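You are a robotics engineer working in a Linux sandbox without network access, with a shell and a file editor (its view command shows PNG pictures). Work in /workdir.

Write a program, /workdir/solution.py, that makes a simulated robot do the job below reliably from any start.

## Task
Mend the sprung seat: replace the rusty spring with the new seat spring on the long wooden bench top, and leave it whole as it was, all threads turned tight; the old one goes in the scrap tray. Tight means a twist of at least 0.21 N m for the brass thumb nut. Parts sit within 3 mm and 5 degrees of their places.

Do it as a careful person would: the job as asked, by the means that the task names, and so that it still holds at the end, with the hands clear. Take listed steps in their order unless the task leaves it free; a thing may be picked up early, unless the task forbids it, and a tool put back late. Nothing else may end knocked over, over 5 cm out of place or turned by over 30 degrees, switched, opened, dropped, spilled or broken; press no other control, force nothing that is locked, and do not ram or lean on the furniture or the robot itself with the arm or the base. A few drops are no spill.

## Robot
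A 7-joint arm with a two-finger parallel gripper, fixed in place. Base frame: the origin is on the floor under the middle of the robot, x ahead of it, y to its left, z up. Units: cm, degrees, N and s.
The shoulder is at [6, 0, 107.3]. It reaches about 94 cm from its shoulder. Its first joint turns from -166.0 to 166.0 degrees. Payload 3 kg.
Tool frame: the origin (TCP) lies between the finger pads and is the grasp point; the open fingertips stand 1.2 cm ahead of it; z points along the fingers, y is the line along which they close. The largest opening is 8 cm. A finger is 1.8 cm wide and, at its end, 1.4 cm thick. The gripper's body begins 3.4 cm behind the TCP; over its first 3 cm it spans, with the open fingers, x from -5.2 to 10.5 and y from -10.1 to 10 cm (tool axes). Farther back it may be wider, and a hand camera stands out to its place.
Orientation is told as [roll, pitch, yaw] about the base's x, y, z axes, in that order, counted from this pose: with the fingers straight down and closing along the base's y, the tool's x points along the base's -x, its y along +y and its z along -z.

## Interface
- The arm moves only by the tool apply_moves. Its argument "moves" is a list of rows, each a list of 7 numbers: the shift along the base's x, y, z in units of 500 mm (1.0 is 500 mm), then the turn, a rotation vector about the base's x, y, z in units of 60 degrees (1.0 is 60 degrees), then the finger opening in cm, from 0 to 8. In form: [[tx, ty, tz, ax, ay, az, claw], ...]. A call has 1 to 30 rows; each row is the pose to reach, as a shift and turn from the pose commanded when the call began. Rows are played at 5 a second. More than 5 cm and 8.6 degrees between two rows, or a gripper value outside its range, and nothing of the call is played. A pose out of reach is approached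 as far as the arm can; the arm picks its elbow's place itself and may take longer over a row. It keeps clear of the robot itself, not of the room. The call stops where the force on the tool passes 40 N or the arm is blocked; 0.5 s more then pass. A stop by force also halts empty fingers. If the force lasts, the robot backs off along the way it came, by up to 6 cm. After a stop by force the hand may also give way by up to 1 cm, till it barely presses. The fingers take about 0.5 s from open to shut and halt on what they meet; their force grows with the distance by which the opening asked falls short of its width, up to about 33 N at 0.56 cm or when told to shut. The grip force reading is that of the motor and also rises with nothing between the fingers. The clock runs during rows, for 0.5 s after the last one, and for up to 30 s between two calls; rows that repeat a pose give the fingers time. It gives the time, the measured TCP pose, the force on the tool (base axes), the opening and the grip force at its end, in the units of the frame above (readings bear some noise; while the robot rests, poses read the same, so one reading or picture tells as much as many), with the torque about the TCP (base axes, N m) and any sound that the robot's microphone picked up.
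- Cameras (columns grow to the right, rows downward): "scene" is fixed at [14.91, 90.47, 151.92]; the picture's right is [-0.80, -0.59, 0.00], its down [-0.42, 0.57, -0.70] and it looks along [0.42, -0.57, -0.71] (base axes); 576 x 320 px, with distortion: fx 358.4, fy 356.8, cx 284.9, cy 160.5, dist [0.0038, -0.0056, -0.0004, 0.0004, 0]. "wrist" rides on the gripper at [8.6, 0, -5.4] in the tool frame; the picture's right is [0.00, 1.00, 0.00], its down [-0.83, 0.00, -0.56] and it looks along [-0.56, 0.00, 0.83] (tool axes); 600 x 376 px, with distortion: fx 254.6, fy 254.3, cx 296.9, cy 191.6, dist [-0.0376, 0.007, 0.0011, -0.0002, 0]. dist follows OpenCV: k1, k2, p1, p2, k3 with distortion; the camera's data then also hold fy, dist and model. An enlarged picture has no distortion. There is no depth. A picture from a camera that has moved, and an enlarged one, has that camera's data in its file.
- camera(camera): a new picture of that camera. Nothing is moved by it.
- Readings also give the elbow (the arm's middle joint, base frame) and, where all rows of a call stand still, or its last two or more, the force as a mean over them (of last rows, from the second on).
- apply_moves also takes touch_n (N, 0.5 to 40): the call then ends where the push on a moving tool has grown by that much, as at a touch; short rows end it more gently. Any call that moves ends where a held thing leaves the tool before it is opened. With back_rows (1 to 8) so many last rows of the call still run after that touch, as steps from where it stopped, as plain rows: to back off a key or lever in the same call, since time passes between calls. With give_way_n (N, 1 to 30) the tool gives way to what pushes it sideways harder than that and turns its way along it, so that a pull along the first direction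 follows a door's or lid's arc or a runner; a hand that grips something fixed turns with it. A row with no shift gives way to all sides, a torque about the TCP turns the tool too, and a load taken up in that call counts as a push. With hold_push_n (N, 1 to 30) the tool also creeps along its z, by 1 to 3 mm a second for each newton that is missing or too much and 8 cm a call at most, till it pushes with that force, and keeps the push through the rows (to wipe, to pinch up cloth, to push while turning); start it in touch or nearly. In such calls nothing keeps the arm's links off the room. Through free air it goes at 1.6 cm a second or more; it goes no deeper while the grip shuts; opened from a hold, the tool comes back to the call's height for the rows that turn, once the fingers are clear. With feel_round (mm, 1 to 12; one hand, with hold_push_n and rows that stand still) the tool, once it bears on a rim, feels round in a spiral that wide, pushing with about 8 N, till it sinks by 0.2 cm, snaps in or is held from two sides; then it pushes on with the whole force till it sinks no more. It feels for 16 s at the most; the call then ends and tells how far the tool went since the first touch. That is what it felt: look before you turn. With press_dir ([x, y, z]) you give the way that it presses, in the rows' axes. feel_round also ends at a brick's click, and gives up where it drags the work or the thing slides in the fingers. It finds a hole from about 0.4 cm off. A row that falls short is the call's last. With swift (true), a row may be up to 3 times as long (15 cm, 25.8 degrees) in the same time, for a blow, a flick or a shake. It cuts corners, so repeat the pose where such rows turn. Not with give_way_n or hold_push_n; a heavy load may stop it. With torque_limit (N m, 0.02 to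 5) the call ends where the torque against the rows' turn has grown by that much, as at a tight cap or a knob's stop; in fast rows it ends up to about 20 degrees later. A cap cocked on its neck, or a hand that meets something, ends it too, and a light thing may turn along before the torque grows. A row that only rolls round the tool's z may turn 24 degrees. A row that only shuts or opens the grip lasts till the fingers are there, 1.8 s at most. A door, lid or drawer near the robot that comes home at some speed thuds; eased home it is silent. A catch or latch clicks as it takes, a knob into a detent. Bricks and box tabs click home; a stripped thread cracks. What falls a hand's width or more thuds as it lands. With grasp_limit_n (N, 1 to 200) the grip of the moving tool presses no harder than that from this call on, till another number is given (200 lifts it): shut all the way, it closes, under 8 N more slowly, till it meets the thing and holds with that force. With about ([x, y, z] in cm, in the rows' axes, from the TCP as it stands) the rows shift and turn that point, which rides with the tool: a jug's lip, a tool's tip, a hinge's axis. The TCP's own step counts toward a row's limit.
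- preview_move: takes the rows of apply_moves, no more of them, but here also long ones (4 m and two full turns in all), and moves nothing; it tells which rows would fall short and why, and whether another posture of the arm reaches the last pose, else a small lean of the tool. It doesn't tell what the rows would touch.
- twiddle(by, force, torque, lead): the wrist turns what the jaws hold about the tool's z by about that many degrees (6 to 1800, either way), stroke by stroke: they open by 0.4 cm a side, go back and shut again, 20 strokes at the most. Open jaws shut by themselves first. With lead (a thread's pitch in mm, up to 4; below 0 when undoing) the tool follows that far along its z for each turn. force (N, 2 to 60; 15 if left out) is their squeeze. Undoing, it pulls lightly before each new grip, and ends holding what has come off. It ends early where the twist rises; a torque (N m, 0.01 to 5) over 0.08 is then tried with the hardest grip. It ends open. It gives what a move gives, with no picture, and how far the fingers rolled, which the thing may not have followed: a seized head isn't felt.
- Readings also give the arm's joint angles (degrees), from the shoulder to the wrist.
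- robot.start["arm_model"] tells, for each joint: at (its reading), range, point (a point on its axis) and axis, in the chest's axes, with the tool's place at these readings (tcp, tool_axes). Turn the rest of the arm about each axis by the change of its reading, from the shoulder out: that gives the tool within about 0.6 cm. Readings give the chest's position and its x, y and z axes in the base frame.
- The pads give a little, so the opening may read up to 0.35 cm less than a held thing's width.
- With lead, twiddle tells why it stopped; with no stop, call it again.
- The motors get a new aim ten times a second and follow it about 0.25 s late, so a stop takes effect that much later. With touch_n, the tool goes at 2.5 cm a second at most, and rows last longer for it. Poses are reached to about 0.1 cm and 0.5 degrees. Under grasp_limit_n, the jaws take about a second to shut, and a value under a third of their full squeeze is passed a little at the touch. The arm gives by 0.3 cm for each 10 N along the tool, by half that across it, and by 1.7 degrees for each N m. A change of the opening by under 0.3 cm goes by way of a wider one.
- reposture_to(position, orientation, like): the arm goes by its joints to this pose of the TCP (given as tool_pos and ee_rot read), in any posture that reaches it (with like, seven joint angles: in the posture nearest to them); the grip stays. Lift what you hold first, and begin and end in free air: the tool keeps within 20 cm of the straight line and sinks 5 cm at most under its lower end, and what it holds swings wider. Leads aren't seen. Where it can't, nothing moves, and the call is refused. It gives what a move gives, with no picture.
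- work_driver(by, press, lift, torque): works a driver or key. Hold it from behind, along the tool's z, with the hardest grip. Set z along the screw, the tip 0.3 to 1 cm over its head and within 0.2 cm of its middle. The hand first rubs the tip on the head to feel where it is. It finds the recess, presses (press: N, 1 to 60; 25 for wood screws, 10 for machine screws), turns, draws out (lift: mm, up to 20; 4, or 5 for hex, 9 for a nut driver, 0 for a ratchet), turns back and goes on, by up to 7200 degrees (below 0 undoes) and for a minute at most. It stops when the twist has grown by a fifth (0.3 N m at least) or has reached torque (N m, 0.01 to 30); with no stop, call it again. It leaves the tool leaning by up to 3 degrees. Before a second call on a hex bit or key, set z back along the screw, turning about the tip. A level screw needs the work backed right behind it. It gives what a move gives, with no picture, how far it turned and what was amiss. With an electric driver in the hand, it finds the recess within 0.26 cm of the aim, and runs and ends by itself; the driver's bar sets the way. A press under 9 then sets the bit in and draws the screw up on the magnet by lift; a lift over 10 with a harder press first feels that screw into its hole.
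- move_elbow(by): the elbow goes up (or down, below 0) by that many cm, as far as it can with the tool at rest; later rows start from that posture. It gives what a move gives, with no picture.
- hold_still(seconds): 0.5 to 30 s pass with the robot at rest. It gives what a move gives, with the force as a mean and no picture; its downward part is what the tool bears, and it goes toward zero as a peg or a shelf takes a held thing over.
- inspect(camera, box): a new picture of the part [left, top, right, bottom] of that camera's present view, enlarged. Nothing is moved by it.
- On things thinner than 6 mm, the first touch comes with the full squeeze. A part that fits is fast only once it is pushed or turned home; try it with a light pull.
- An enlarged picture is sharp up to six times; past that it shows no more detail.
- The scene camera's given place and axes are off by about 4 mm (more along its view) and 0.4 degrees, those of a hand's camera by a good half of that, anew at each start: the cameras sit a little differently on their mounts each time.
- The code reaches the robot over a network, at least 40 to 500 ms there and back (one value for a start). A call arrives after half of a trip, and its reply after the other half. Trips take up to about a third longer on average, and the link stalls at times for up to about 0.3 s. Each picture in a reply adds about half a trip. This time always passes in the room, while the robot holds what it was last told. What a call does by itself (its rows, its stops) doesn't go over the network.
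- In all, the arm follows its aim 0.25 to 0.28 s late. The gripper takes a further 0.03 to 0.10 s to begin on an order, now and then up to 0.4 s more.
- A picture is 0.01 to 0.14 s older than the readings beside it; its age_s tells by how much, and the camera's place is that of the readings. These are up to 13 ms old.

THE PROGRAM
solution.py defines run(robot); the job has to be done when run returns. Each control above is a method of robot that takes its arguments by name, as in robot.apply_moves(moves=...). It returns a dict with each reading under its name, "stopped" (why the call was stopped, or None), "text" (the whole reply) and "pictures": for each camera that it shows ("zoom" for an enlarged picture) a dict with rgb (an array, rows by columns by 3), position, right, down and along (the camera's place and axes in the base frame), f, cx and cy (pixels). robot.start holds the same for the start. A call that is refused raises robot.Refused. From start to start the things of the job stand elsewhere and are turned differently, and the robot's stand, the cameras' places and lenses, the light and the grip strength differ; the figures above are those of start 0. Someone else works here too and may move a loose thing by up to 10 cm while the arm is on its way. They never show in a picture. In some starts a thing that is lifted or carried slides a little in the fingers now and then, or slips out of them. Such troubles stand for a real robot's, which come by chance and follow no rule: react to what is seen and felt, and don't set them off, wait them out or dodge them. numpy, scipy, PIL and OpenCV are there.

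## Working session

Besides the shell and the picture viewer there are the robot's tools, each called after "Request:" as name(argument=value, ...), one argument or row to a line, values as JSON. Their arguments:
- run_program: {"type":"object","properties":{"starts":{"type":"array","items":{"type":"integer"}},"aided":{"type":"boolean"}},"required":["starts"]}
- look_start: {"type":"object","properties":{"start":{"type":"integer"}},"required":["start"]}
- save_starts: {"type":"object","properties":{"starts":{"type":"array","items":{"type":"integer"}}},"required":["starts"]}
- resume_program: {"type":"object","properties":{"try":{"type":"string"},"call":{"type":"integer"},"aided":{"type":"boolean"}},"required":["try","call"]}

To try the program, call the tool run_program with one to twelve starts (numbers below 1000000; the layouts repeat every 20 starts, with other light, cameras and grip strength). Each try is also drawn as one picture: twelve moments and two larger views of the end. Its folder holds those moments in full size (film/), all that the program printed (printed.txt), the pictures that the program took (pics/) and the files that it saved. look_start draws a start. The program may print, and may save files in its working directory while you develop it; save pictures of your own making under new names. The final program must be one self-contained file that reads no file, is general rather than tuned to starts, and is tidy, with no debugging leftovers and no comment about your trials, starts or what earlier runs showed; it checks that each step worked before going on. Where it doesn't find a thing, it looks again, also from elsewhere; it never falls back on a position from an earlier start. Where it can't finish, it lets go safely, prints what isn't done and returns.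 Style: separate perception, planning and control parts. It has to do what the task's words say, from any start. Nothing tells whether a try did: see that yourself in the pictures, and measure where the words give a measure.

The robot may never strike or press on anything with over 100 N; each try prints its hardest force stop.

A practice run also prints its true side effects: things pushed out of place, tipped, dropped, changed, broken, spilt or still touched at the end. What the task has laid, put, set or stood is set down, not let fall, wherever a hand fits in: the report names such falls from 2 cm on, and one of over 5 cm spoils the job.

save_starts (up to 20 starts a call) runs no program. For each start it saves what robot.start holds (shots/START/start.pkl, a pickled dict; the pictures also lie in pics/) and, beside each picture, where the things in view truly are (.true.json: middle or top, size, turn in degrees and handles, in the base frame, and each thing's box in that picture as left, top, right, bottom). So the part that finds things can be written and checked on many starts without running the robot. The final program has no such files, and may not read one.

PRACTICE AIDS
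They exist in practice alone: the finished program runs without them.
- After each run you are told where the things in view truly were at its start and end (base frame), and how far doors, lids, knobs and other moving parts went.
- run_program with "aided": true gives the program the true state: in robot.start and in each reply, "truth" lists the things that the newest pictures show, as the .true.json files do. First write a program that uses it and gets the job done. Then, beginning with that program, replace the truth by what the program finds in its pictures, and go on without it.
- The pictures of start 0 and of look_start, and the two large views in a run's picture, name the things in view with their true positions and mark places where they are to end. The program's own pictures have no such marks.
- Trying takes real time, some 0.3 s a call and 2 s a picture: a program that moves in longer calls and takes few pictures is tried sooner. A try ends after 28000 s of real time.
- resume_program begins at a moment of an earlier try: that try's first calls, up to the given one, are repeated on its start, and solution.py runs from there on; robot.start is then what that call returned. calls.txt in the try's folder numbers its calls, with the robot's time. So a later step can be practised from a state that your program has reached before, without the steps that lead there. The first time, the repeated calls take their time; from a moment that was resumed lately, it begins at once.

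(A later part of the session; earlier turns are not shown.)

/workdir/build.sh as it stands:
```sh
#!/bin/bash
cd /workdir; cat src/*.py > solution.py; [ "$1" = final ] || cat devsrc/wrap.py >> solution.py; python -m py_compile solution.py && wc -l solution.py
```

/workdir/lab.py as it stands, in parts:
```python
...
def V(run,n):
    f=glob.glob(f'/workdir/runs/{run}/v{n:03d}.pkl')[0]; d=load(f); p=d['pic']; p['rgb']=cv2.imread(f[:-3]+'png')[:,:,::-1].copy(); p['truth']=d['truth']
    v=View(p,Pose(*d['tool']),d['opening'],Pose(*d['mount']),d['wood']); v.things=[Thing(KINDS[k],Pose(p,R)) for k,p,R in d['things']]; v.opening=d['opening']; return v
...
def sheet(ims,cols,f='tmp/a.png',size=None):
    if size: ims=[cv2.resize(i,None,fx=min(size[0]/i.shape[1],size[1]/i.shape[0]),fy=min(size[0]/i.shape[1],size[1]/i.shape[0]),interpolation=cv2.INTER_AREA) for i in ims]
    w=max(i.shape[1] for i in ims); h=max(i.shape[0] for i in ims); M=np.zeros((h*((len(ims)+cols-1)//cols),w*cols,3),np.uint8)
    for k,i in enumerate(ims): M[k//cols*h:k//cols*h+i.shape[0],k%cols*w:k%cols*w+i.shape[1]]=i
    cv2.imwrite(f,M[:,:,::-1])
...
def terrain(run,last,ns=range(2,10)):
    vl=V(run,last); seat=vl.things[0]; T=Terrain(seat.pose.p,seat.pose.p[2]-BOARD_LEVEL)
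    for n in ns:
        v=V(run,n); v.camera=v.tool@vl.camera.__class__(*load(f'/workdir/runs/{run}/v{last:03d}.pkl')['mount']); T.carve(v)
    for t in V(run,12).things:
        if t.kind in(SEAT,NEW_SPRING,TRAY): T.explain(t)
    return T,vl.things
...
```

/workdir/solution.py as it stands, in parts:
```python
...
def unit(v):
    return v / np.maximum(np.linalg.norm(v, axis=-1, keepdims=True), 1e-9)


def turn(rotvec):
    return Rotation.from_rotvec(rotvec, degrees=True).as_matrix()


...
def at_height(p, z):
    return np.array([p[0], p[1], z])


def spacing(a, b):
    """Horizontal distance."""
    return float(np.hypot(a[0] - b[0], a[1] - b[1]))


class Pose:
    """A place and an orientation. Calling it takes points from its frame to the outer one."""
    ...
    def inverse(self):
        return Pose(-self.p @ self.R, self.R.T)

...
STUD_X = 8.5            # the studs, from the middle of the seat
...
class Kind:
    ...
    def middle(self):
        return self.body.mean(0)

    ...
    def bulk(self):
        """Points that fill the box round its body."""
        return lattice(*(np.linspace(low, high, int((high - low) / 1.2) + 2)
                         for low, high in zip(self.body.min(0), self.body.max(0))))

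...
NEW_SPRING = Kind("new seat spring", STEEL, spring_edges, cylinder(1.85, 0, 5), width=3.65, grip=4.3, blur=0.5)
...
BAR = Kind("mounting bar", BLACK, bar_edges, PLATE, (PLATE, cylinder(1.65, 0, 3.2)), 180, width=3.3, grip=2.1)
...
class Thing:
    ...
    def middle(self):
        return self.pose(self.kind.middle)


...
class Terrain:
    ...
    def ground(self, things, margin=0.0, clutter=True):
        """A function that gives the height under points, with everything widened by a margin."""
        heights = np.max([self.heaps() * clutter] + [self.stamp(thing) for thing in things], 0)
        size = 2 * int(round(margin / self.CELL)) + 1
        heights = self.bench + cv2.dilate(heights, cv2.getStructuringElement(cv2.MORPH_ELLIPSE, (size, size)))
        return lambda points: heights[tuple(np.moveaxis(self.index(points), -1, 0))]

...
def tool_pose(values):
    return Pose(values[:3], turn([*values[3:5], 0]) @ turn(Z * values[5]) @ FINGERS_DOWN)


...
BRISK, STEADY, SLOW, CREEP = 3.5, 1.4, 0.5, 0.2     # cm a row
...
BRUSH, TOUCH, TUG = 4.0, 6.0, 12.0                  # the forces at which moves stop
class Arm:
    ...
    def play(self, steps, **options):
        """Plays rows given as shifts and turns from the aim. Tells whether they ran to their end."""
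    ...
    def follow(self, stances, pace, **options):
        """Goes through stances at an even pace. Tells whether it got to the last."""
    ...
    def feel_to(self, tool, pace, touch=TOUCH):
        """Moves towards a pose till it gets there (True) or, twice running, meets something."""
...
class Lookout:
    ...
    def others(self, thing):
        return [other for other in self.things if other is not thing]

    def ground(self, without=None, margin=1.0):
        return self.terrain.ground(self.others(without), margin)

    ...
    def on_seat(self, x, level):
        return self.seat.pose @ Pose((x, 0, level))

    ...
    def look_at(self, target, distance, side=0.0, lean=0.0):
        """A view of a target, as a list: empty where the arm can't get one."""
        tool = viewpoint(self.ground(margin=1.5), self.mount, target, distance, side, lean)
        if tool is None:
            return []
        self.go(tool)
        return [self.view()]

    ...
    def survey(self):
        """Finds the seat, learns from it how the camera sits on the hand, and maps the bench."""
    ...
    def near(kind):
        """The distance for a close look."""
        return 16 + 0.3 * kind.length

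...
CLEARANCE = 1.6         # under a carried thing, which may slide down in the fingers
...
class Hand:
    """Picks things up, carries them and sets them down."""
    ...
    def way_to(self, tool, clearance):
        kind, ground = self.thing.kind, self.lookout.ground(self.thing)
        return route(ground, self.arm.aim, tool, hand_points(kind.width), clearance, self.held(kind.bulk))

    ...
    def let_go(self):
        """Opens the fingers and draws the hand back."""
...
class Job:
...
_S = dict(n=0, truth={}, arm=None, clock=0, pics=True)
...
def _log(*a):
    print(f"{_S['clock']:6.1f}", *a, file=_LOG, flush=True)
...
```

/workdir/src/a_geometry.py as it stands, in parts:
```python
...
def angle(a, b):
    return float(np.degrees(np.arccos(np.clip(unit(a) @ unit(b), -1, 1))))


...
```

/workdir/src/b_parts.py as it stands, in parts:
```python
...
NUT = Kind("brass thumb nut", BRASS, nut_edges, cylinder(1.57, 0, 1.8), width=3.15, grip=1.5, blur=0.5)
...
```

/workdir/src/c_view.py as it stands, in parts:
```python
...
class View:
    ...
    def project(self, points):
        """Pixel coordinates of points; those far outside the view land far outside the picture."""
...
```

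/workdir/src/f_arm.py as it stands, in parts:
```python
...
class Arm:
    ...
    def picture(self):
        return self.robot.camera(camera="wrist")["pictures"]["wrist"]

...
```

View /workdir/tmp/a.png

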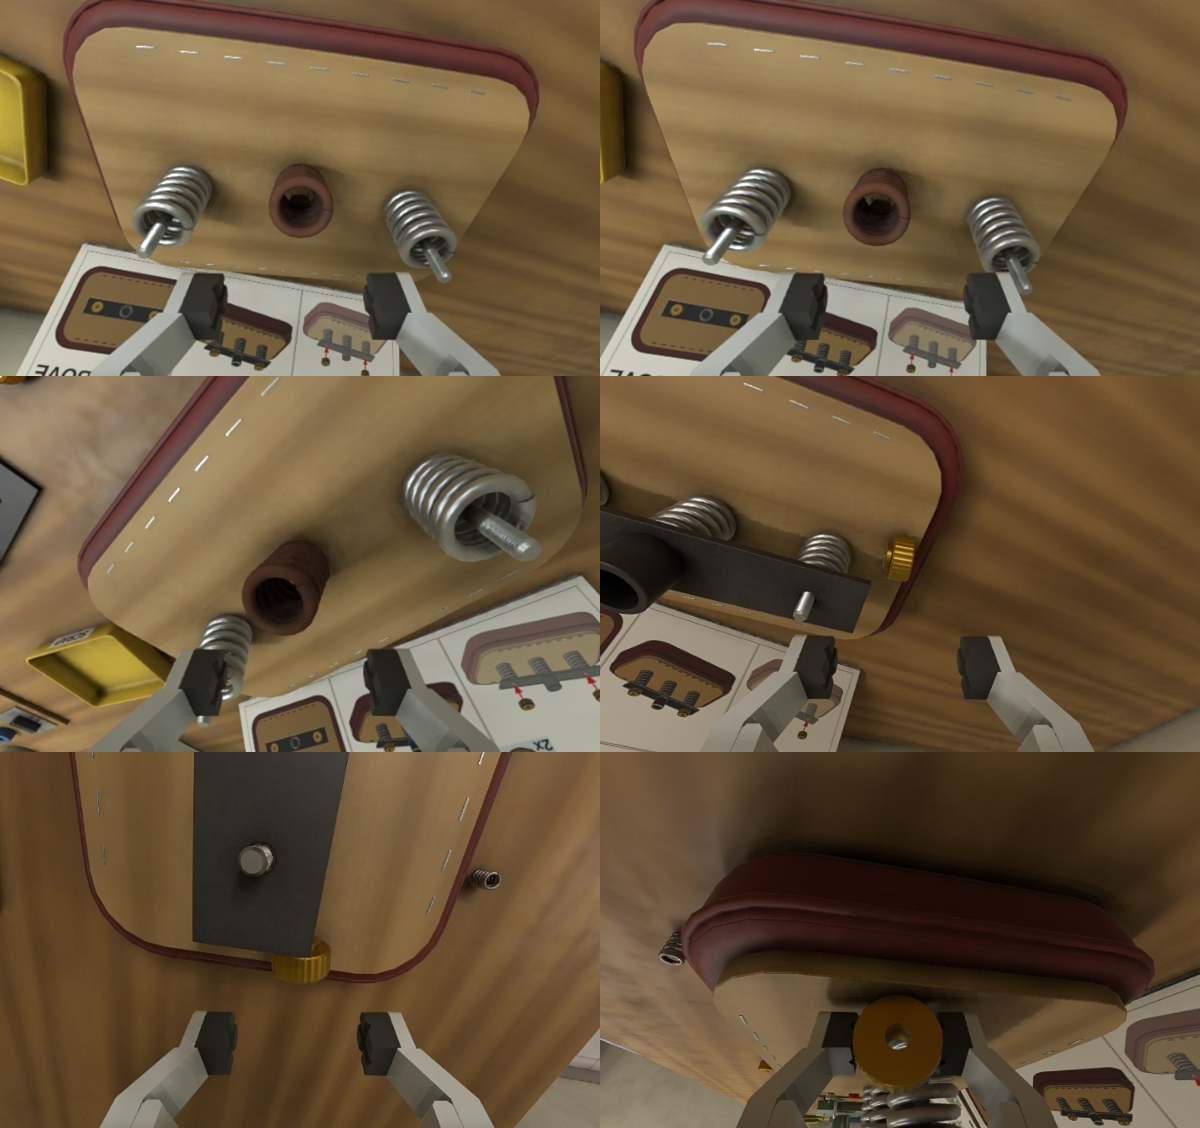

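```bash
cd /workdir; cat > devsrc/scen1.py <<'EOF'


# ---- practice scenario: let go in mid-carry, and take views of how things land ----
class _Dropped(Exception): pass
def _carry(self, tool):
    arm, kind = self.arm, self.thing.kind
    arm.feel_to(tool_pose(self.way_to(tool, CLEARANCE)[0]), SLOW, TUG)
    path = self.way_to(tool, CLEARANCE)
    g = self.lookout.terrain.ground(self.lookout.others(self.thing), 0.0)
    foot = kind.bulk[kind.bulk[:, 2] == 0]
    rough = np.array([np.ptp(g((tool_pose(v) @ self.held)(foot))) > 0.6 for v in path])
    rough[:2] = False
    i = _S['rng'].choice(np.flatnonzero(rough)) if rough.any() else 20
    _log('DROP', kind.name, 'rough share', rough.mean().round(2), 'at', i)
    arm.follow(path[:i], STEADY, touch_n=BRUSH)
    way = unit(path[i][:3] - path[i - 1][:3])
    arm.gripped = None; arm.claw = kind.width + 0.4
    arm.play([np.append(way * 0.4 * k, [0, 0, 0]) for k in (1, 2, 3)])
    raise _Dropped
Hand.carry = _carry
def _scenario(robot):
    job = Job(robot); L = job.lookout; H = job.hand
    _S['rng'] = np.random.default_rng(int(abs(robot.start['pictures']['wrist']['f']) * 1000))
    L.survey()
    steps = job.steps()
    for name, step in steps[1:6]:
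        _log('==', name)
        try:
            step()
        except _Dropped:
            thing = H.thing; H.let_go(); kind = thing.kind
            L.look_at(at_height(thing.middle, L.terrain.bench + 3), 30); n = _S['n']
            c = [t for t in _S['truth']['last'] if t['name'] == kind.name.replace('new ', '')]
            c = [t for t in c if not any(o is not thing and o.kind is kind and np.linalg.norm(o.middle - t['centre']) < 1 for o in L.things)
                 and not (kind is NEW_SPRING and any(spacing(L.on_seat(x, 0).p, t['centre']) < .6 for x in (-STUD_X, STUD_X)))]
            if not c: _log('LOST', kind.name); continue
            t = min(c, key=lambda t: spacing(t['centre'], thing.middle)); m = np.array(t['centre'])
            for side, lean in ((0, 0), (-75, 0), (75, 0), (150, 0), (0, 20)):
                L.look_at(m + _S['rng'].normal(size=3) * .7, L.near(kind), side, lean)
            _log('LANDED', n, _S['n'], kind.name, '|', t, '| seat frame', L.seat.pose.inverse()(m))
            thing.pose = Pose(m - Z * (1.6 if kind is BAR else kind.middle[2]), turn(Z * t['yaw']))
        except Failure as e:
            _log('FAILED', e)
            with suppress(Failure): H.let_go()
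_run = _scenario
EOF
./build.sh; cat devsrc/scen1.py >> solution.py; python -m py_compile solution.py
```

```text
1569 solution.py
```

Request:
run_program(
  starts=[80,81,82,83,84,85,86,87,88,89,91,92],
  aided=true,
)

```text
start 80: the program ran to its end; ended at 426 s after 234 calls; force stops 0; side effects: none; picture: runs/023_start80/film.png
truly, at the start (base frame, cm): sprung seat middle [67.6, 40.2, 80.4], turned -96.0 degrees; seat spring middle [68.4, 48.6, 82.1], turned -96.0 degrees; seat spring middle [48.7, 66.4, 76.5], turned 142.0 degrees; seat spring middle [66.7, 31.7, 82.1], turned -96.0 degrees; mounting bar middle [67.6, 40.2, 86.2], turned -96.0 degrees; brass thumb nut middle [68.4, 48.6, 86.0], turned -96.0 degrees; brass thumb nut middle [66.7, 31.7, 86.0], turned -96.0 degrees; rusty spring middle [67.6, 40.2, 82.1], turned -96.0 degrees; scrap tray top [57.7, 11.7, 74.4], turned -57.0 degrees; tension spring middle [44.7, 46.5, 74.9], turned -103.0 degrees
truly, at the end (base frame, cm): sprung seat middle [67.6, 40.1, 80.4], turned -96.0 degrees; seat spring middle [68.4, 48.6, 82.1], turned -96.0 degrees; seat spring middle [66.7, 43.1, 81.4], turned 147.0 degrees; seat spring middle [66.7, 31.7, 82.1], turned -96.0 degrees; mounting bar middle [53.3, 42.2, 75.6], turned -97.0 degrees; brass thumb nut middle [62.4, 48.8, 80.5], turned -180.0 degrees; brass thumb nut middle [60.7, 32.3, 80.5], turned -178.0 degrees; rusty spring middle [64.5, 37.8, 81.4], turned -22.0 degrees; scrap tray top [57.7, 11.7, 74.4], turned -57.0 degrees; tension spring middle [44.7, 46.5, 74.9], turned -103.0 degrees; leaflet middle [92.3, 39.1, 87.3], turned -90.0 degrees; scrap tray middle [57.7, 11.7, 75.2], turned -57.0 degrees

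start 81: the program ran to its end; ended at 419 s after 237 calls; force stops 0; side effects: none; picture: runs/023_start81/film.png
truly, at the start (base frame, cm): sprung seat middle [60.4, 9.4, 80.4], turned -86.0 degrees; seat spring middle [59.8, 17.9, 82.1], turned -86.0 degrees; seat spring middle [72.8, 35.8, 76.5], turned 115.0 degrees; seat spring middle [61.0, 1.0, 82.1], turned -86.0 degrees; mounting bar middle [60.4, 9.4, 86.2], turned -86.0 degrees; brass thumb nut middle [59.8, 17.9, 86.0], turned -86.0 degrees; brass thumb nut middle [61.0, 1.0, 86.0], turned -86.0 degrees; rusty spring middle [60.4, 9.4, 82.1], turned -86.0 degrees; scrap tray top [64.7, -19.3, 74.4], turned -58.0 degrees; tension spring middle [44.7, 16.5, 74.9], turned -103.0 degrees
truly, at the end (base frame, cm): sprung seat middle [60.3, 9.4, 80.4], turned -86.0 degrees; seat spring middle [59.7, 17.9, 82.1], turned -86.0 degrees; seat spring middle [63.5, 11.9, 82.1], turned 118.0 degrees; seat spring middle [61.0, 1.0, 82.1], turned -86.0 degrees; mounting bar middle [50.0, 4.2, 81.2], turned -86.0 degrees; brass thumb nut middle [44.3, 16.7, 74.9], turned -128.0 degrees; brass thumb nut middle [54.4, -0.1, 80.5], turned -164.0 degrees; rusty spring middle [65.9, -2.7, 82.1], turned -72.0 degrees; scrap tray top [64.7, -19.3, 74.4], turned -58.0 degrees; tension spring middle [41.7, 15.7, 74.9], turned -101.0 degrees; leaflet middle [88.8, 5.5, 87.3], turned -95.0 degrees; scrap tray middle [64.7, -19.3, 75.2], turned -58.0 degrees

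start 82: the program ran to its end; ended at 419 s after 233 calls; force stops 0; side effects: none; picture: runs/023_start82/film.png
truly, at the start (base frame, cm): sprung seat middle [63.2, 11.1, 80.4], turned -93.0 degrees; seat spring middle [63.6, 19.6, 82.1], turned -93.0 degrees; seat spring middle [64.3, 36.3, 76.5], turned 111.0 degrees; seat spring middle [62.8, 2.6, 82.1], turned -93.0 degrees; mounting bar middle [63.2, 11.1, 86.2], turned -93.0 degrees; brass thumb nut middle [63.6, 19.6, 86.0], turned -93.0 degrees; brass thumb nut middle [62.8, 2.6, 86.0], turned -93.0 degrees; rusty spring middle [63.2, 11.1, 82.1], turned -93.0 degrees; scrap tray top [69.7, -20.3, 74.4], turned -95.0 degrees; tension spring middle [44.7, 16.5, 74.9], turned -103.0 degrees; scrap tray middle [69.7, -20.3, 75.2], turned -95.0 degrees
truly, at the end (base frame, cm): sprung seat middle [63.1, 11.1, 80.4], turned -93.0 degrees; seat spring middle [63.5, 19.6, 82.1], turned -93.0 degrees; seat spring middle [65.7, 12.6, 82.5], turned 110.0 degrees; seat spring middle [62.8, 2.6, 82.1], turned -93.0 degrees; mounting bar middle [45.9, 7.1, 75.9], turned -94.0 degrees; brass thumb nut middle [56.7, 20.4, 80.5], turned -176.0 degrees; brass thumb nut middle [57.0, 2.0, 80.5], turned -175.0 degrees; rusty spring middle [70.4, -0.6, 82.1], turned -99.0 degrees; scrap tray top [69.7, -20.3, 74.4], turned -95.0 degrees; tension spring middle [44.7, 16.5, 74.9], turned -103.0 degrees; leaflet middle [92.1, 7.2, 87.3], turned -90.0 degrees; scrap tray middle [69.7, -20.3, 75.2], turned -95.0 degrees

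start 83: the program ran to its end; ended at 525 s after 227 calls; force stops 0; side effects: none; picture: runs/023_start83/film.png
truly, at the start (base frame, cm): sprung seat middle [59.5, 15.5, 80.4], turned -93.0 degrees; seat spring middle [59.9, 24.0, 82.1], turned -93.0 degrees; seat spring middle [50.6, 39.5, 76.5], turned 180.0 degrees; seat spring middle [59.1, 7.0, 82.1], turned -93.0 degrees; mounting bar middle [59.5, 15.5, 86.2], turned -93.0 degrees; brass thumb nut middle [59.9, 24.0, 86.0], turned -93.0 degrees; brass thumb nut middle [59.1, 7.0, 86.0], turned -93.0 degrees; rusty spring middle [59.5, 15.5, 82.1], turned -93.0 degrees; scrap tray top [55.3, -11.9, 74.4], turned -122.0 degrees; tension spring middle [39.7, 21.5, 74.9], turned -103.0 degrees; scrap tray middle [55.3, -11.9, 75.2], turned -122.0 degrees
truly, at the end (base frame, cm): sprung seat middle [59.5, 15.5, 80.4], turned -93.0 degrees; seat spring middle [59.9, 24.0, 82.1], turned -93.0 degrees; seat spring middle [56.7, 17.5, 82.1], turned 177.0 degrees; seat spring middle [59.0, 7.0, 82.1], turned -93.0 degrees; mounting bar middle [50.4, 12.1, 81.2], turned -91.0 degrees; brass thumb nut middle [54.1, 27.1, 80.5], turned -174.0 degrees; brass thumb nut middle [65.6, 4.4, 80.5], turned -175.0 degrees; rusty spring middle [54.5, 11.0, 82.1], turned -99.0 degrees; tension spring middle [39.7, 21.5, 74.9], turned -103.0 degrees; scrap tray middle [55.3, -11.9, 75.2], turned -122.0 degrees; leaflet middle [87.5, 19.6, 87.3], turned -92.0 degrees

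start 84: the program ran to its end; ended at 376 s after 201 calls; force stops 0; side effects: none; picture: runs/023_start84/film.png
truly, at the start (base frame, cm): sprung seat middle [57.4, 23.8, 80.4], turned -98.0 degrees; seat spring middle [58.6, 32.2, 82.1], turned -98.0 degrees; seat spring middle [58.4, 45.6, 76.5], turned -7.0 degrees; seat spring middle [56.2, 15.4, 82.1], turned -98.0 degrees; mounting bar middle [57.4, 23.8, 86.2], turned -98.0 degrees; brass thumb nut middle [58.6, 32.2, 86.0], turned -98.0 degrees; brass thumb nut middle [56.2, 15.4, 86.0], turned -98.0 degrees; rusty spring middle [57.4, 23.8, 82.1], turned -98.0 degrees; scrap tray top [65.5, -8.8, 74.4], turned -101.0 degrees; tension spring middle [39.7, 26.5, 74.9], turned -103.0 degrees
truly, at the end (base frame, cm):

start 85: the program ran to its end; ended at 423 s after 232 calls; force stops 0; side effects: none; picture: runs/023_start85/film.png
truly, at the start (base frame, cm): sprung seat middle [60.6, 13.1, 80.4], turned -102.0 degrees; seat spring middle [62.4, 21.4, 82.1], turned -102.0 degrees; seat spring middle [65.8, 40.9, 76.5], turned 119.0 degrees; seat spring middle [58.8, 4.8, 82.1], turned -102.0 degrees; mounting bar middle [60.6, 13.1, 86.2], turned -102.0 degrees; brass thumb nut middle [62.4, 21.4, 86.0], turned -102.0 degrees; brass thumb nut middle [58.8, 4.8, 86.0], turned -102.0 degrees; rusty spring middle [60.6, 13.1, 82.1], turned -102.0 degrees; scrap tray top [65.0, -20.5, 74.4], turned -61.0 degrees; tension spring middle [39.7, 16.5, 74.9], turned -103.0 degrees; scrap tray middle [65.0, -20.5, 75.2], turned -61.0 degrees
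truly, at the end (base frame, cm): sprung seat middle [60.6, 13.1, 80.4], turned -102.0 degrees; seat spring middle [62.4, 21.5, 82.1], turned -102.0 degrees; seat spring middle [64.4, 15.4, 82.1], turned 117.0 degrees; seat spring middle [58.9, 4.8, 82.1], turned -102.0 degrees; mounting bar middle [52.5, 13.6, 82.2], turned -101.0 degrees; brass thumb nut middle [55.8, 22.7, 80.5], turned 176.0 degrees; rusty spring middle [66.6, 0.7, 82.1], turned -107.0 degrees; tension spring middle [39.7, 16.5, 74.9], turned -103.0 degrees; leaflet middle [87.4, 9.7, 87.3], turned -91.0 degrees; scrap tray middle [65.0, -20.5, 75.2], turned -61.0 degrees

start 86: the program ran to its end; ended at 429 s after 219 calls; force stops 0; side effects: none; picture: runs/023_start86/film.png
truly, at the start (base frame, cm): sprung seat middle [61.1, 10.9, 80.4], turned -94.0 degrees; seat spring middle [61.6, 19.4, 82.1], turned -94.0 degrees; seat spring middle [62.2, 34.8, 76.5], turned 56.0 degrees; seat spring middle [60.5, 2.5, 82.1], turned -94.0 degrees; mounting bar middle [61.1, 10.9, 86.2], turned -94.0 degrees; brass thumb nut middle [61.6, 19.4, 86.0], turned -94.0 degrees; brass thumb nut middle [60.5, 2.5, 86.0], turned -94.0 degrees; rusty spring middle [61.1, 10.9, 82.1], turned -94.0 degrees; scrap tray top [51.7, -23.8, 74.4], turned -120.0 degrees
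truly, at the end (base frame, cm): sprung seat middle [61.1, 10.9, 80.4], turned -94.0 degrees; seat spring middle [61.6, 19.4, 82.1], turned -94.0 degrees; seat spring middle [64.5, 12.5, 82.1], turned 36.0 degrees; seat spring middle [60.5, 2.5, 82.1], turned -94.0 degrees; mounting bar middle [45.5, 15.3, 75.9], turned -93.0 degrees; brass thumb nut middle [55.0, 19.5, 80.5], turned -175.0 degrees; brass thumb nut middle [67.0, 0.7, 80.5], turned -162.0 degrees; rusty spring middle [54.6, -2.3, 82.1], turned -104.0 degrees; scrap tray top [51.7, -23.8, 74.4], turned -120.0 degrees; tension spring middle [44.7, 11.5, 74.9], turned -103.0 degrees; leaflet middle [88.8, 7.3, 87.3], turned -91.0 degrees; scrap tray middle [51.7, -23.8, 75.2], turned -120.0 degrees

start 87: the program ran to its end; ended at 419 s after 211 calls; force stops 0; side effects: none; picture: runs/023_start87/film.png
truly, at the start (base frame, cm): sprung seat middle [60.3, 15.7, 80.4], turned -96.0 degrees; seat spring middle [61.2, 24.1, 82.1], turned -96.0 degrees; seat spring middle [51.1, 45.2, 76.5], turned -18.0 degrees; seat spring middle [59.4, 7.2, 82.1], turned -96.0 degrees; mounting bar middle [60.3, 15.7, 86.2], turned -96.0 degrees; brass thumb nut middle [61.2, 24.1, 86.0], turned -96.0 degrees; brass thumb nut middle [59.4, 7.2, 86.0], turned -96.0 degrees; rusty spring middle [60.3, 15.7, 82.1], turned -96.0 degrees; scrap tray top [53.1, -13.3, 74.4], turned -95.0 degrees; scrap tray middle [53.1, -13.3, 75.2], turned -95.0 degrees; large bobbin middle [52.7, -38.5, 76.1], turned -90.0 degrees; tension nut middle [58.5, -38.5, 75.6], turned -90.0 degrees; bobbin case middle [52.7, -45.3, 76.2], turned -90.0 degrees; parts block middle [59.7, -41.8, 74.8], turned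 -90.0 degrees; bay cover plate middle [65.9, -39.3, 75.5], turned -90.0 degrees
truly, at the end (base frame, cm): sprung seat middle [60.3, 15.7, 80.4], turned -96.0 degrees; seat spring middle [61.1, 24.1, 82.1], turned -96.0 degrees; seat spring middle [46.1, 43.4, 75.9], turned 76.0 degrees; seat spring middle [59.4, 7.2, 82.1], turned -96.0 degrees; mounting bar middle [46.1, 16.0, 75.6], turned -96.0 degrees; brass thumb nut middle [54.4, 26.0, 80.5], turned 162.0 degrees; brass thumb nut middle [66.3, 5.5, 80.5], turned -179.0 degrees; rusty spring middle [58.1, 13.1, 82.1], turned -117.0 degrees

start 88: the program ran to its end; ended at 462 s after 231 calls; force stops 0; side effects: zm spring tipped; zm spring on the floor; zm spring was pushed out of place; picture: runs/023_start88/film.png
truly, at the start (base frame, cm): sprung seat middle [56.0, 26.3, 80.4], turned -99.0 degrees; seat spring middle [57.2, 34.7, 82.1], turned -99.0 degrees; seat spring middle [55.9, 51.4, 76.5], turned -152.0 degrees; seat spring middle [54.7, 17.9, 82.1], turned -99.0 degrees; mounting bar middle [56.0, 26.3, 86.2], turned -99.0 degrees; brass thumb nut middle [57.2, 34.7, 86.0], turned -99.0 degrees; brass thumb nut middle [54.7, 17.9, 86.0], turned -99.0 degrees; rusty spring middle [56.0, 26.3, 82.1], turned -99.0 degrees; scrap tray top [58.0, -12.1, 74.4], turned -108.0 degrees; tension spring middle [39.7, 26.5, 74.9], turned -103.0 degrees
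truly, at the end (base frame, cm): sprung seat middle [55.9, 26.2, 80.4], turned -98.0 degrees; seat spring middle [57.2, 34.7, 82.1], turned -98.0 degrees; seat spring middle [66.2, 30.0, 82.1], turned -150.0 degrees; seat spring middle [54.7, 17.8, 82.1], turned -98.0 degrees; mounting bar middle [39.9, 27.7, 75.9], turned -99.0 degrees; brass thumb nut middle [52.1, 35.0, 80.5], turned 179.0 degrees; brass thumb nut middle [47.6, 17.6, 80.5], turned -178.0 degrees; rusty spring middle [60.2, 12.6, 82.1], turned -102.0 degrees; scrap tray top [58.0, -12.1, 74.4], turned -108.0 degrees; leaflet middle [83.2, 17.6, 87.3], turned -94.0 degrees; scrap tray middle [58.0, -12.1, 75.2], turned -108.0 degrees

start 89: the program ran to its end; ended at 431 s after 236 calls; force stops 0; side effects: none; picture: runs/023_start89/film.png
truly, at the start (base frame, cm): sprung seat middle [60.1, 3.6, 80.4], turned -87.0 degrees; seat spring middle [59.6, 12.1, 82.1], turned -87.0 degrees; seat spring middle [65.8, 26.2, 76.5], turned -147.0 degrees; seat spring middle [60.5, -4.9, 82.1], turned -87.0 degrees; mounting bar middle [60.1, 3.6, 86.2], turned -87.0 degrees; brass thumb nut middle [59.6, 12.1, 86.0], turned -87.0 degrees; brass thumb nut middle [60.5, -4.9, 86.0], turned -87.0 degrees; rusty spring middle [60.1, 3.6, 82.1], turned -87.0 degrees; scrap tray top [60.6, -26.3, 74.4], turned -94.0 degrees; large bobbin middle [52.7, -48.5, 76.1], turned -90.0 degrees; scrap tray middle [60.6, -26.3, 75.2], turned -94.0 degrees
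truly, at the end (base frame, cm): sprung seat middle [60.0, 3.6, 80.4], turned -87.0 degrees; seat spring middle [59.6, 12.1, 82.1], turned -87.0 degrees; seat spring middle [63.5, 5.2, 82.1], turned -143.0 degrees; seat spring middle [60.5, -4.9, 82.1], turned -87.0 degrees; mounting bar middle [44.4, -0.6, 75.9], turned -83.0 degrees; brass thumb nut middle [53.3, 12.9, 80.5], turned -168.0 degrees; brass thumb nut middle [54.8, -6.7, 80.5], turned -168.0 degrees; rusty spring middle [65.2, -10.3, 82.1], turned -74.0 degrees; leaflet middle [84.9, 1.0, 87.3], turned -90.0 degrees; tension spring middle [39.7, 11.5, 74.9], turned -103.0 degrees; scrap tray middle [60.6, -26.3, 75.2], turned -94.0 degrees

start 91: the program ran to its end; ended at 455 s after 226 calls; force stops 0; side effects: none; picture: runs/023_start91/film.png
truly, at the start (base frame, cm): sprung seat middle [57.5, 6.2, 80.4], turned -79.0 degrees; seat spring middle [55.9, 14.5, 82.1], turned -79.0 degrees; seat spring middle [62.4, 35.4, 76.5], turned -92.0 degrees; seat spring middle [59.0, -2.2, 82.1], turned -79.0 degrees; mounting bar middle [57.5, 6.2, 86.2], turned -79.0 degrees; brass thumb nut middle [55.9, 14.5, 86.0], turned -79.0 degrees; brass thumb nut middle [59.0, -2.2, 86.0], turned -79.0 degrees; rusty spring middle [57.5, 6.2, 82.1], turned -79.0 degrees; scrap tray top [65.0, -21.5, 74.4], turned -77.0 degrees; tension spring middle [39.7, 11.5, 74.9], turned -103.0 degrees
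truly, at the end (base frame, cm): sprung seat middle [57.5, 6.2, 80.4], turned -79.0 degrees; seat spring middle [55.9, 14.5, 82.1], turned -79.0 degrees; seat spring middle [64.0, 25.8, 75.8], turned 164.0 degrees; seat spring middle [59.1, -2.2, 82.1], turned -79.0 degrees; mounting bar middle [40.8, 0.7, 75.9], turned -81.0 degrees; brass thumb nut middle [51.7, 34.0, 74.9], turned 4.0 degrees; brass thumb nut middle [53.1, -4.4, 80.5], turned -158.0 degrees; rusty spring middle [65.1, -6.3, 82.1], turned -68.0 degrees; scrap tray top [65.0, -21.5, 74.4], turned -77.0 degrees; leaflet middle [85.5, 2.7, 87.3], turned -90.0 degrees; tension spring middle [39.5, 11.5, 74.9], turned -103.0 degrees

start 92: the program ran to its end; ended at 452 s after 229 calls; force stops 0; side effects: none; picture: runs/023_start92/film.png
truly, at the start (base frame, cm): sprung seat middle [61.5, 29.7, 80.4], turned -83.0 degrees; seat spring middle [60.5, 38.1, 82.1], turned -83.0 degrees; seat spring middle [66.4, 53.9, 76.5], turned 155.0 degrees; seat spring middle [62.6, 21.3, 82.1], turned -83.0 degrees; mounting bar middle [61.5, 29.7, 86.2], turned -83.0 degrees; brass thumb nut middle [60.5, 38.1, 86.0], turned -83.0 degrees; brass thumb nut middle [62.6, 21.3, 86.0], turned -83.0 degrees; rusty spring middle [61.5, 29.7, 82.1], turned -83.0 degrees; scrap tray top [54.4, -0.6, 74.4], turned -126.0 degrees; tension spring middle [44.7, 36.5, 74.9], turned -103.0 degrees
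truly, at the end (base frame, cm): sprung seat middle [61.5, 29.7, 80.4], turned -83.0 degrees; seat spring middle [60.5, 38.1, 82.1], turned -83.0 degrees; seat spring middle [64.1, 31.5, 82.1], turned 143.0 degrees; seat spring middle [62.6, 21.3, 82.1], turned -83.0 degrees; mounting bar middle [51.2, 26.3, 81.2], turned -82.0 degrees; brass thumb nut middle [53.9, 35.8, 80.5], turned -160.0 degrees; brass thumb nut middle [56.0, 20.6, 80.5], turned -164.0 degrees; rusty spring middle [58.4, 27.2, 81.5], turned -22.0 degrees; scrap tray top [54.4, -0.6, 74.4], turned -126.0 degrees; tension spring middle [44.7, 36.5, 74.9], turned -103.0 degrees; leaflet middle [89.9, 36.9, 87.3], turned -85.0 degrees; scrap tray middle [54.4, -0.6, 75.2], turned -126.0 degrees
```

```bash
cd /workdir; for d in runs/023_*; do echo "-- $d"; grep -hE "DROP|LANDED|LOST|FAILED" $d/log.txt | sed -E "s/\{'name'.*'tilt': ([0-9]+).*\}/tilt \1/; s/ +/ /g; s/brass thumb //; s/^ ?[0-9.]+ //; s/rough share //; s/seat frame //" | paste -sd' ' | sed 's/DROP/\n/g' | sed -E 's/LANDED ([0-9]+ [0-9]+) [a-z ]+\|/v\1/' ; done
```

```text
-- runs/023_start80

 nut 0.29 at 5 v14 19 tilt 180 | [-8.07 -6.03 0.82] 
 nut 0.39 at 6 v22 27 tilt 180 | [ 8.51 -5.99 0.82] 
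 mounting bar 0.76 at 21 v32 37 tilt 0 | [ -0.56 -14.39 -4.08] 
 rusty spring 0.68 at 12 v42 47 tilt 90 | [ 2.17 -3.95 1.82] 
 new seat spring 0.29 at 38 v52 57 tilt 90 | [-2.85 -1.15 1.72]
-- runs/023_start81

 nut 0.44 at 7 v14 19 tilt 0 | [-11.4 -0.16 6.55] 
 nut 0.37 at 6 v22 27 tilt 180 | [ 9.09 -6.65 1.05] 
 mounting bar 0.78 at 21 v32 37 tilt 36 | [ 4.48 -10.73 1.75] 
 rusty spring 0.41 at 21 v42 47 tilt 0 | [12.51 4.64 2.65] 
 new seat spring 0.44 at 36 v52 57 tilt 0 | [-2.23 3.29 2.65]
-- runs/023_start82

 nut 0.37 at 6 v14 19 tilt 180 | [-9.01 -6.87 0.91] 
 nut 0.32 at 5 v22 27 tilt 180 | [ 9.36 -5.73 0.91] 
 mounting bar 0.73 at 20 v32 37 tilt 101 | [ 4.76 -17.05 -3.69] 
 rusty spring 0.44 at 17 v42 47 tilt 0 | [11.35 7.77 2.51] 
 new seat spring 0.29 at 38 v52 57 tilt 15 | [-1.63 2.48 2.91]
-- runs/023_start83

 nut 0.34 at 6 v16 21 tilt 180 | [-8.86 -6.59 0.96] 
 nut 0.41 at 7 v24 29 tilt 180 | [10.83 6.66 0.96] 
 mounting bar 0.71 at 19 v34 39 tilt 0 | [ 3.86 -8.89 1.66] 
 rusty spring 0.46 at 10 v44 49 tilt 0 | [ 4.77 -4.74 2.56] 
 new seat spring 0.32 at 37 v54 59 tilt 0 | [-1.83 -2.85 2.56]
-- runs/023_start84

 nut 0.37 at 6 v14 19 tilt 180 | [-9.74 -5.75 0.91] 
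 nut 0.44 at 7 v22 27 tilt 0 | [11.65 0.25 6.41] 
 mounting bar 0.73 at 20 LOST mounting bar 
 rusty spring 0.44 at 17 LOST rusty spring 
 new seat spring 0.34 at 37 LOST new seat spring
-- runs/023_start85

 nut 0.34 at 6 v14 19 tilt 180 | [-8.47 -6.73 0.93] 
 nut 0.41 at 7 v22 27 tilt 0 | [11.61 -1.16 6.43] 
 mounting bar 0.39 at 11 v32 37 tilt 5 | [ 1.21 -8.06 2.63] 
 rusty spring 0.51 at 16 v42 47 tilt 0 | [10.92 8.41 2.53] 
 new seat spring 0.44 at 36 v52 57 tilt 0 | [-3.01 3.22 2.53]
-- runs/023_start86

 nut 0.37 at 6 v14 19 tilt 180 | [-8.27 -6.6 0.97] 
 nut 0.37 at 6 v22 27 tilt 180 | [9.84 6.58 0.97] 
 mounting bar 0.76 at 21 v32 37 tilt 101 | [ -3.37 -15.81 -3.63] 
 rusty spring 0.27 at 20 v42 47 tilt 0 | [13.61 -5.61 2.57] 
 new seat spring 0.41 at 36 v52 57 tilt 0 | [-1.78 3.33 2.57]
-- runs/023_start87

 nut 0.39 at 7 v14 19 tilt 180 | [-9.69 -6.89 0.92] 
 nut 0.37 at 6 v22 27 tilt 180 | [9.53 6.99 0.92] 
 mounting bar 0.49 at 14 v32 37 tilt 5 | [ 1.53 -8.48 2.52] 
 rusty spring 0.51 at 9 FAILED it slipped out of the fingers 
 new seat spring 0.39 at 26 v46 51 tilt 90 | [-26.18 -16.87 -3.68]
-- runs/023_start88

 nut 0.37 at 6 v19 24 tilt 180 | [-8.09 -5.11 0.77] 
 nut 0.37 at 6 v27 32 tilt 180 | [ 9.79 -7. 0.77] 
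 mounting bar 0.73 at 20 v37 42 tilt 101 | [ 0.93 -16.11 -3.83] 
 rusty spring 0.32 at 16 v47 52 tilt 0 | [12.88 6.19 2.37] 
 new seat spring 0.54 at 29 v57 62 tilt 0 | [-5.22 9.57 2.37]
-- runs/023_start89

 nut 0.39 at 7 v14 19 tilt 180 | [-9.63 -6.26 0.95] 
 nut 0.39 at 6 v22 27 tilt 180 | [10.02 -5.77 0.95] 
 mounting bar 0.68 at 19 v32 37 tilt 101 | [ 3.39 -15.84 -3.65] 
 rusty spring 0.39 at 22 v42 47 tilt 0 | [14.15 4.43 2.55] 
 new seat spring 0.37 at 37 v52 57 tilt 0 | [-1.42 3.53 2.55]
-- runs/023_start91

 nut 0.46 at 8 v14 19 tilt 180 | [-28.41 -0.45 -4.75] 
 nut 0.39 at 6 v22 27 tilt 180 | [ 9.58 -6.26 0.85] 
 mounting bar 0.54 at 15 v32 37 tilt 102 | [ 2.27 -17.39 -3.75] 
 rusty spring 0.39 at 22 v42 47 tilt 0 | [13.69 5.18 2.45] 
 new seat spring 0.41 at 25 FAILED it slipped out of the fingers
-- runs/023_start92

 nut 0.39 at 7 v14 19 tilt 180 | [-7.02 -7.15 0.78] 
 nut 0.39 at 6 v22 27 tilt 180 | [ 8.36 -6.61 0.78] 
 mounting bar 0.66 at 18 v32 37 tilt 38 | [ 2.12 -10.68 1.48] 
 rusty spring 0.61 at 14 v42 47 tilt 90 | [ 2.1 -3.43 1.78] 
 new seat spring 0.39 at 37 v52 57 tilt 0 | [-1.47 2.75 2.38]
```

```bash
cd /workdir; cat > t26.py <<'EOF'
from lab import *
ims=[]
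def crop(v,m,r,S):
    u=v.project(m).round().astype(int); im=cv2.copyMakeBorder(v.picture['rgb'],r,r,r,r,0)[u[1]:u[1]+2*r,u[0]:u[0]+2*r]
    return cv2.resize(im,None,fx=S,fy=S,interpolation=cv2.INTER_CUBIC)
for run,ns,m in(('023_start80',range(15,20),None),('023_start86',range(23,28),None),('023_start91',range(15,20),None),('022_start61',(78,82,83,89,90),None)):
    for n in ns:
        v=V(run,n); t=[t for t in v.picture['truth'] if t['name']==NUT.name and t['tilt']>5]
        t=min(t,key=lambda t:angle(np.array(t['centre'])-v.camera.p,v.camera.axis))
        ims.append(crop(v,np.array(t['centre']),42,3))
sheet(ims,5)
EOF
python t26.py
```

```text
(no output)
```

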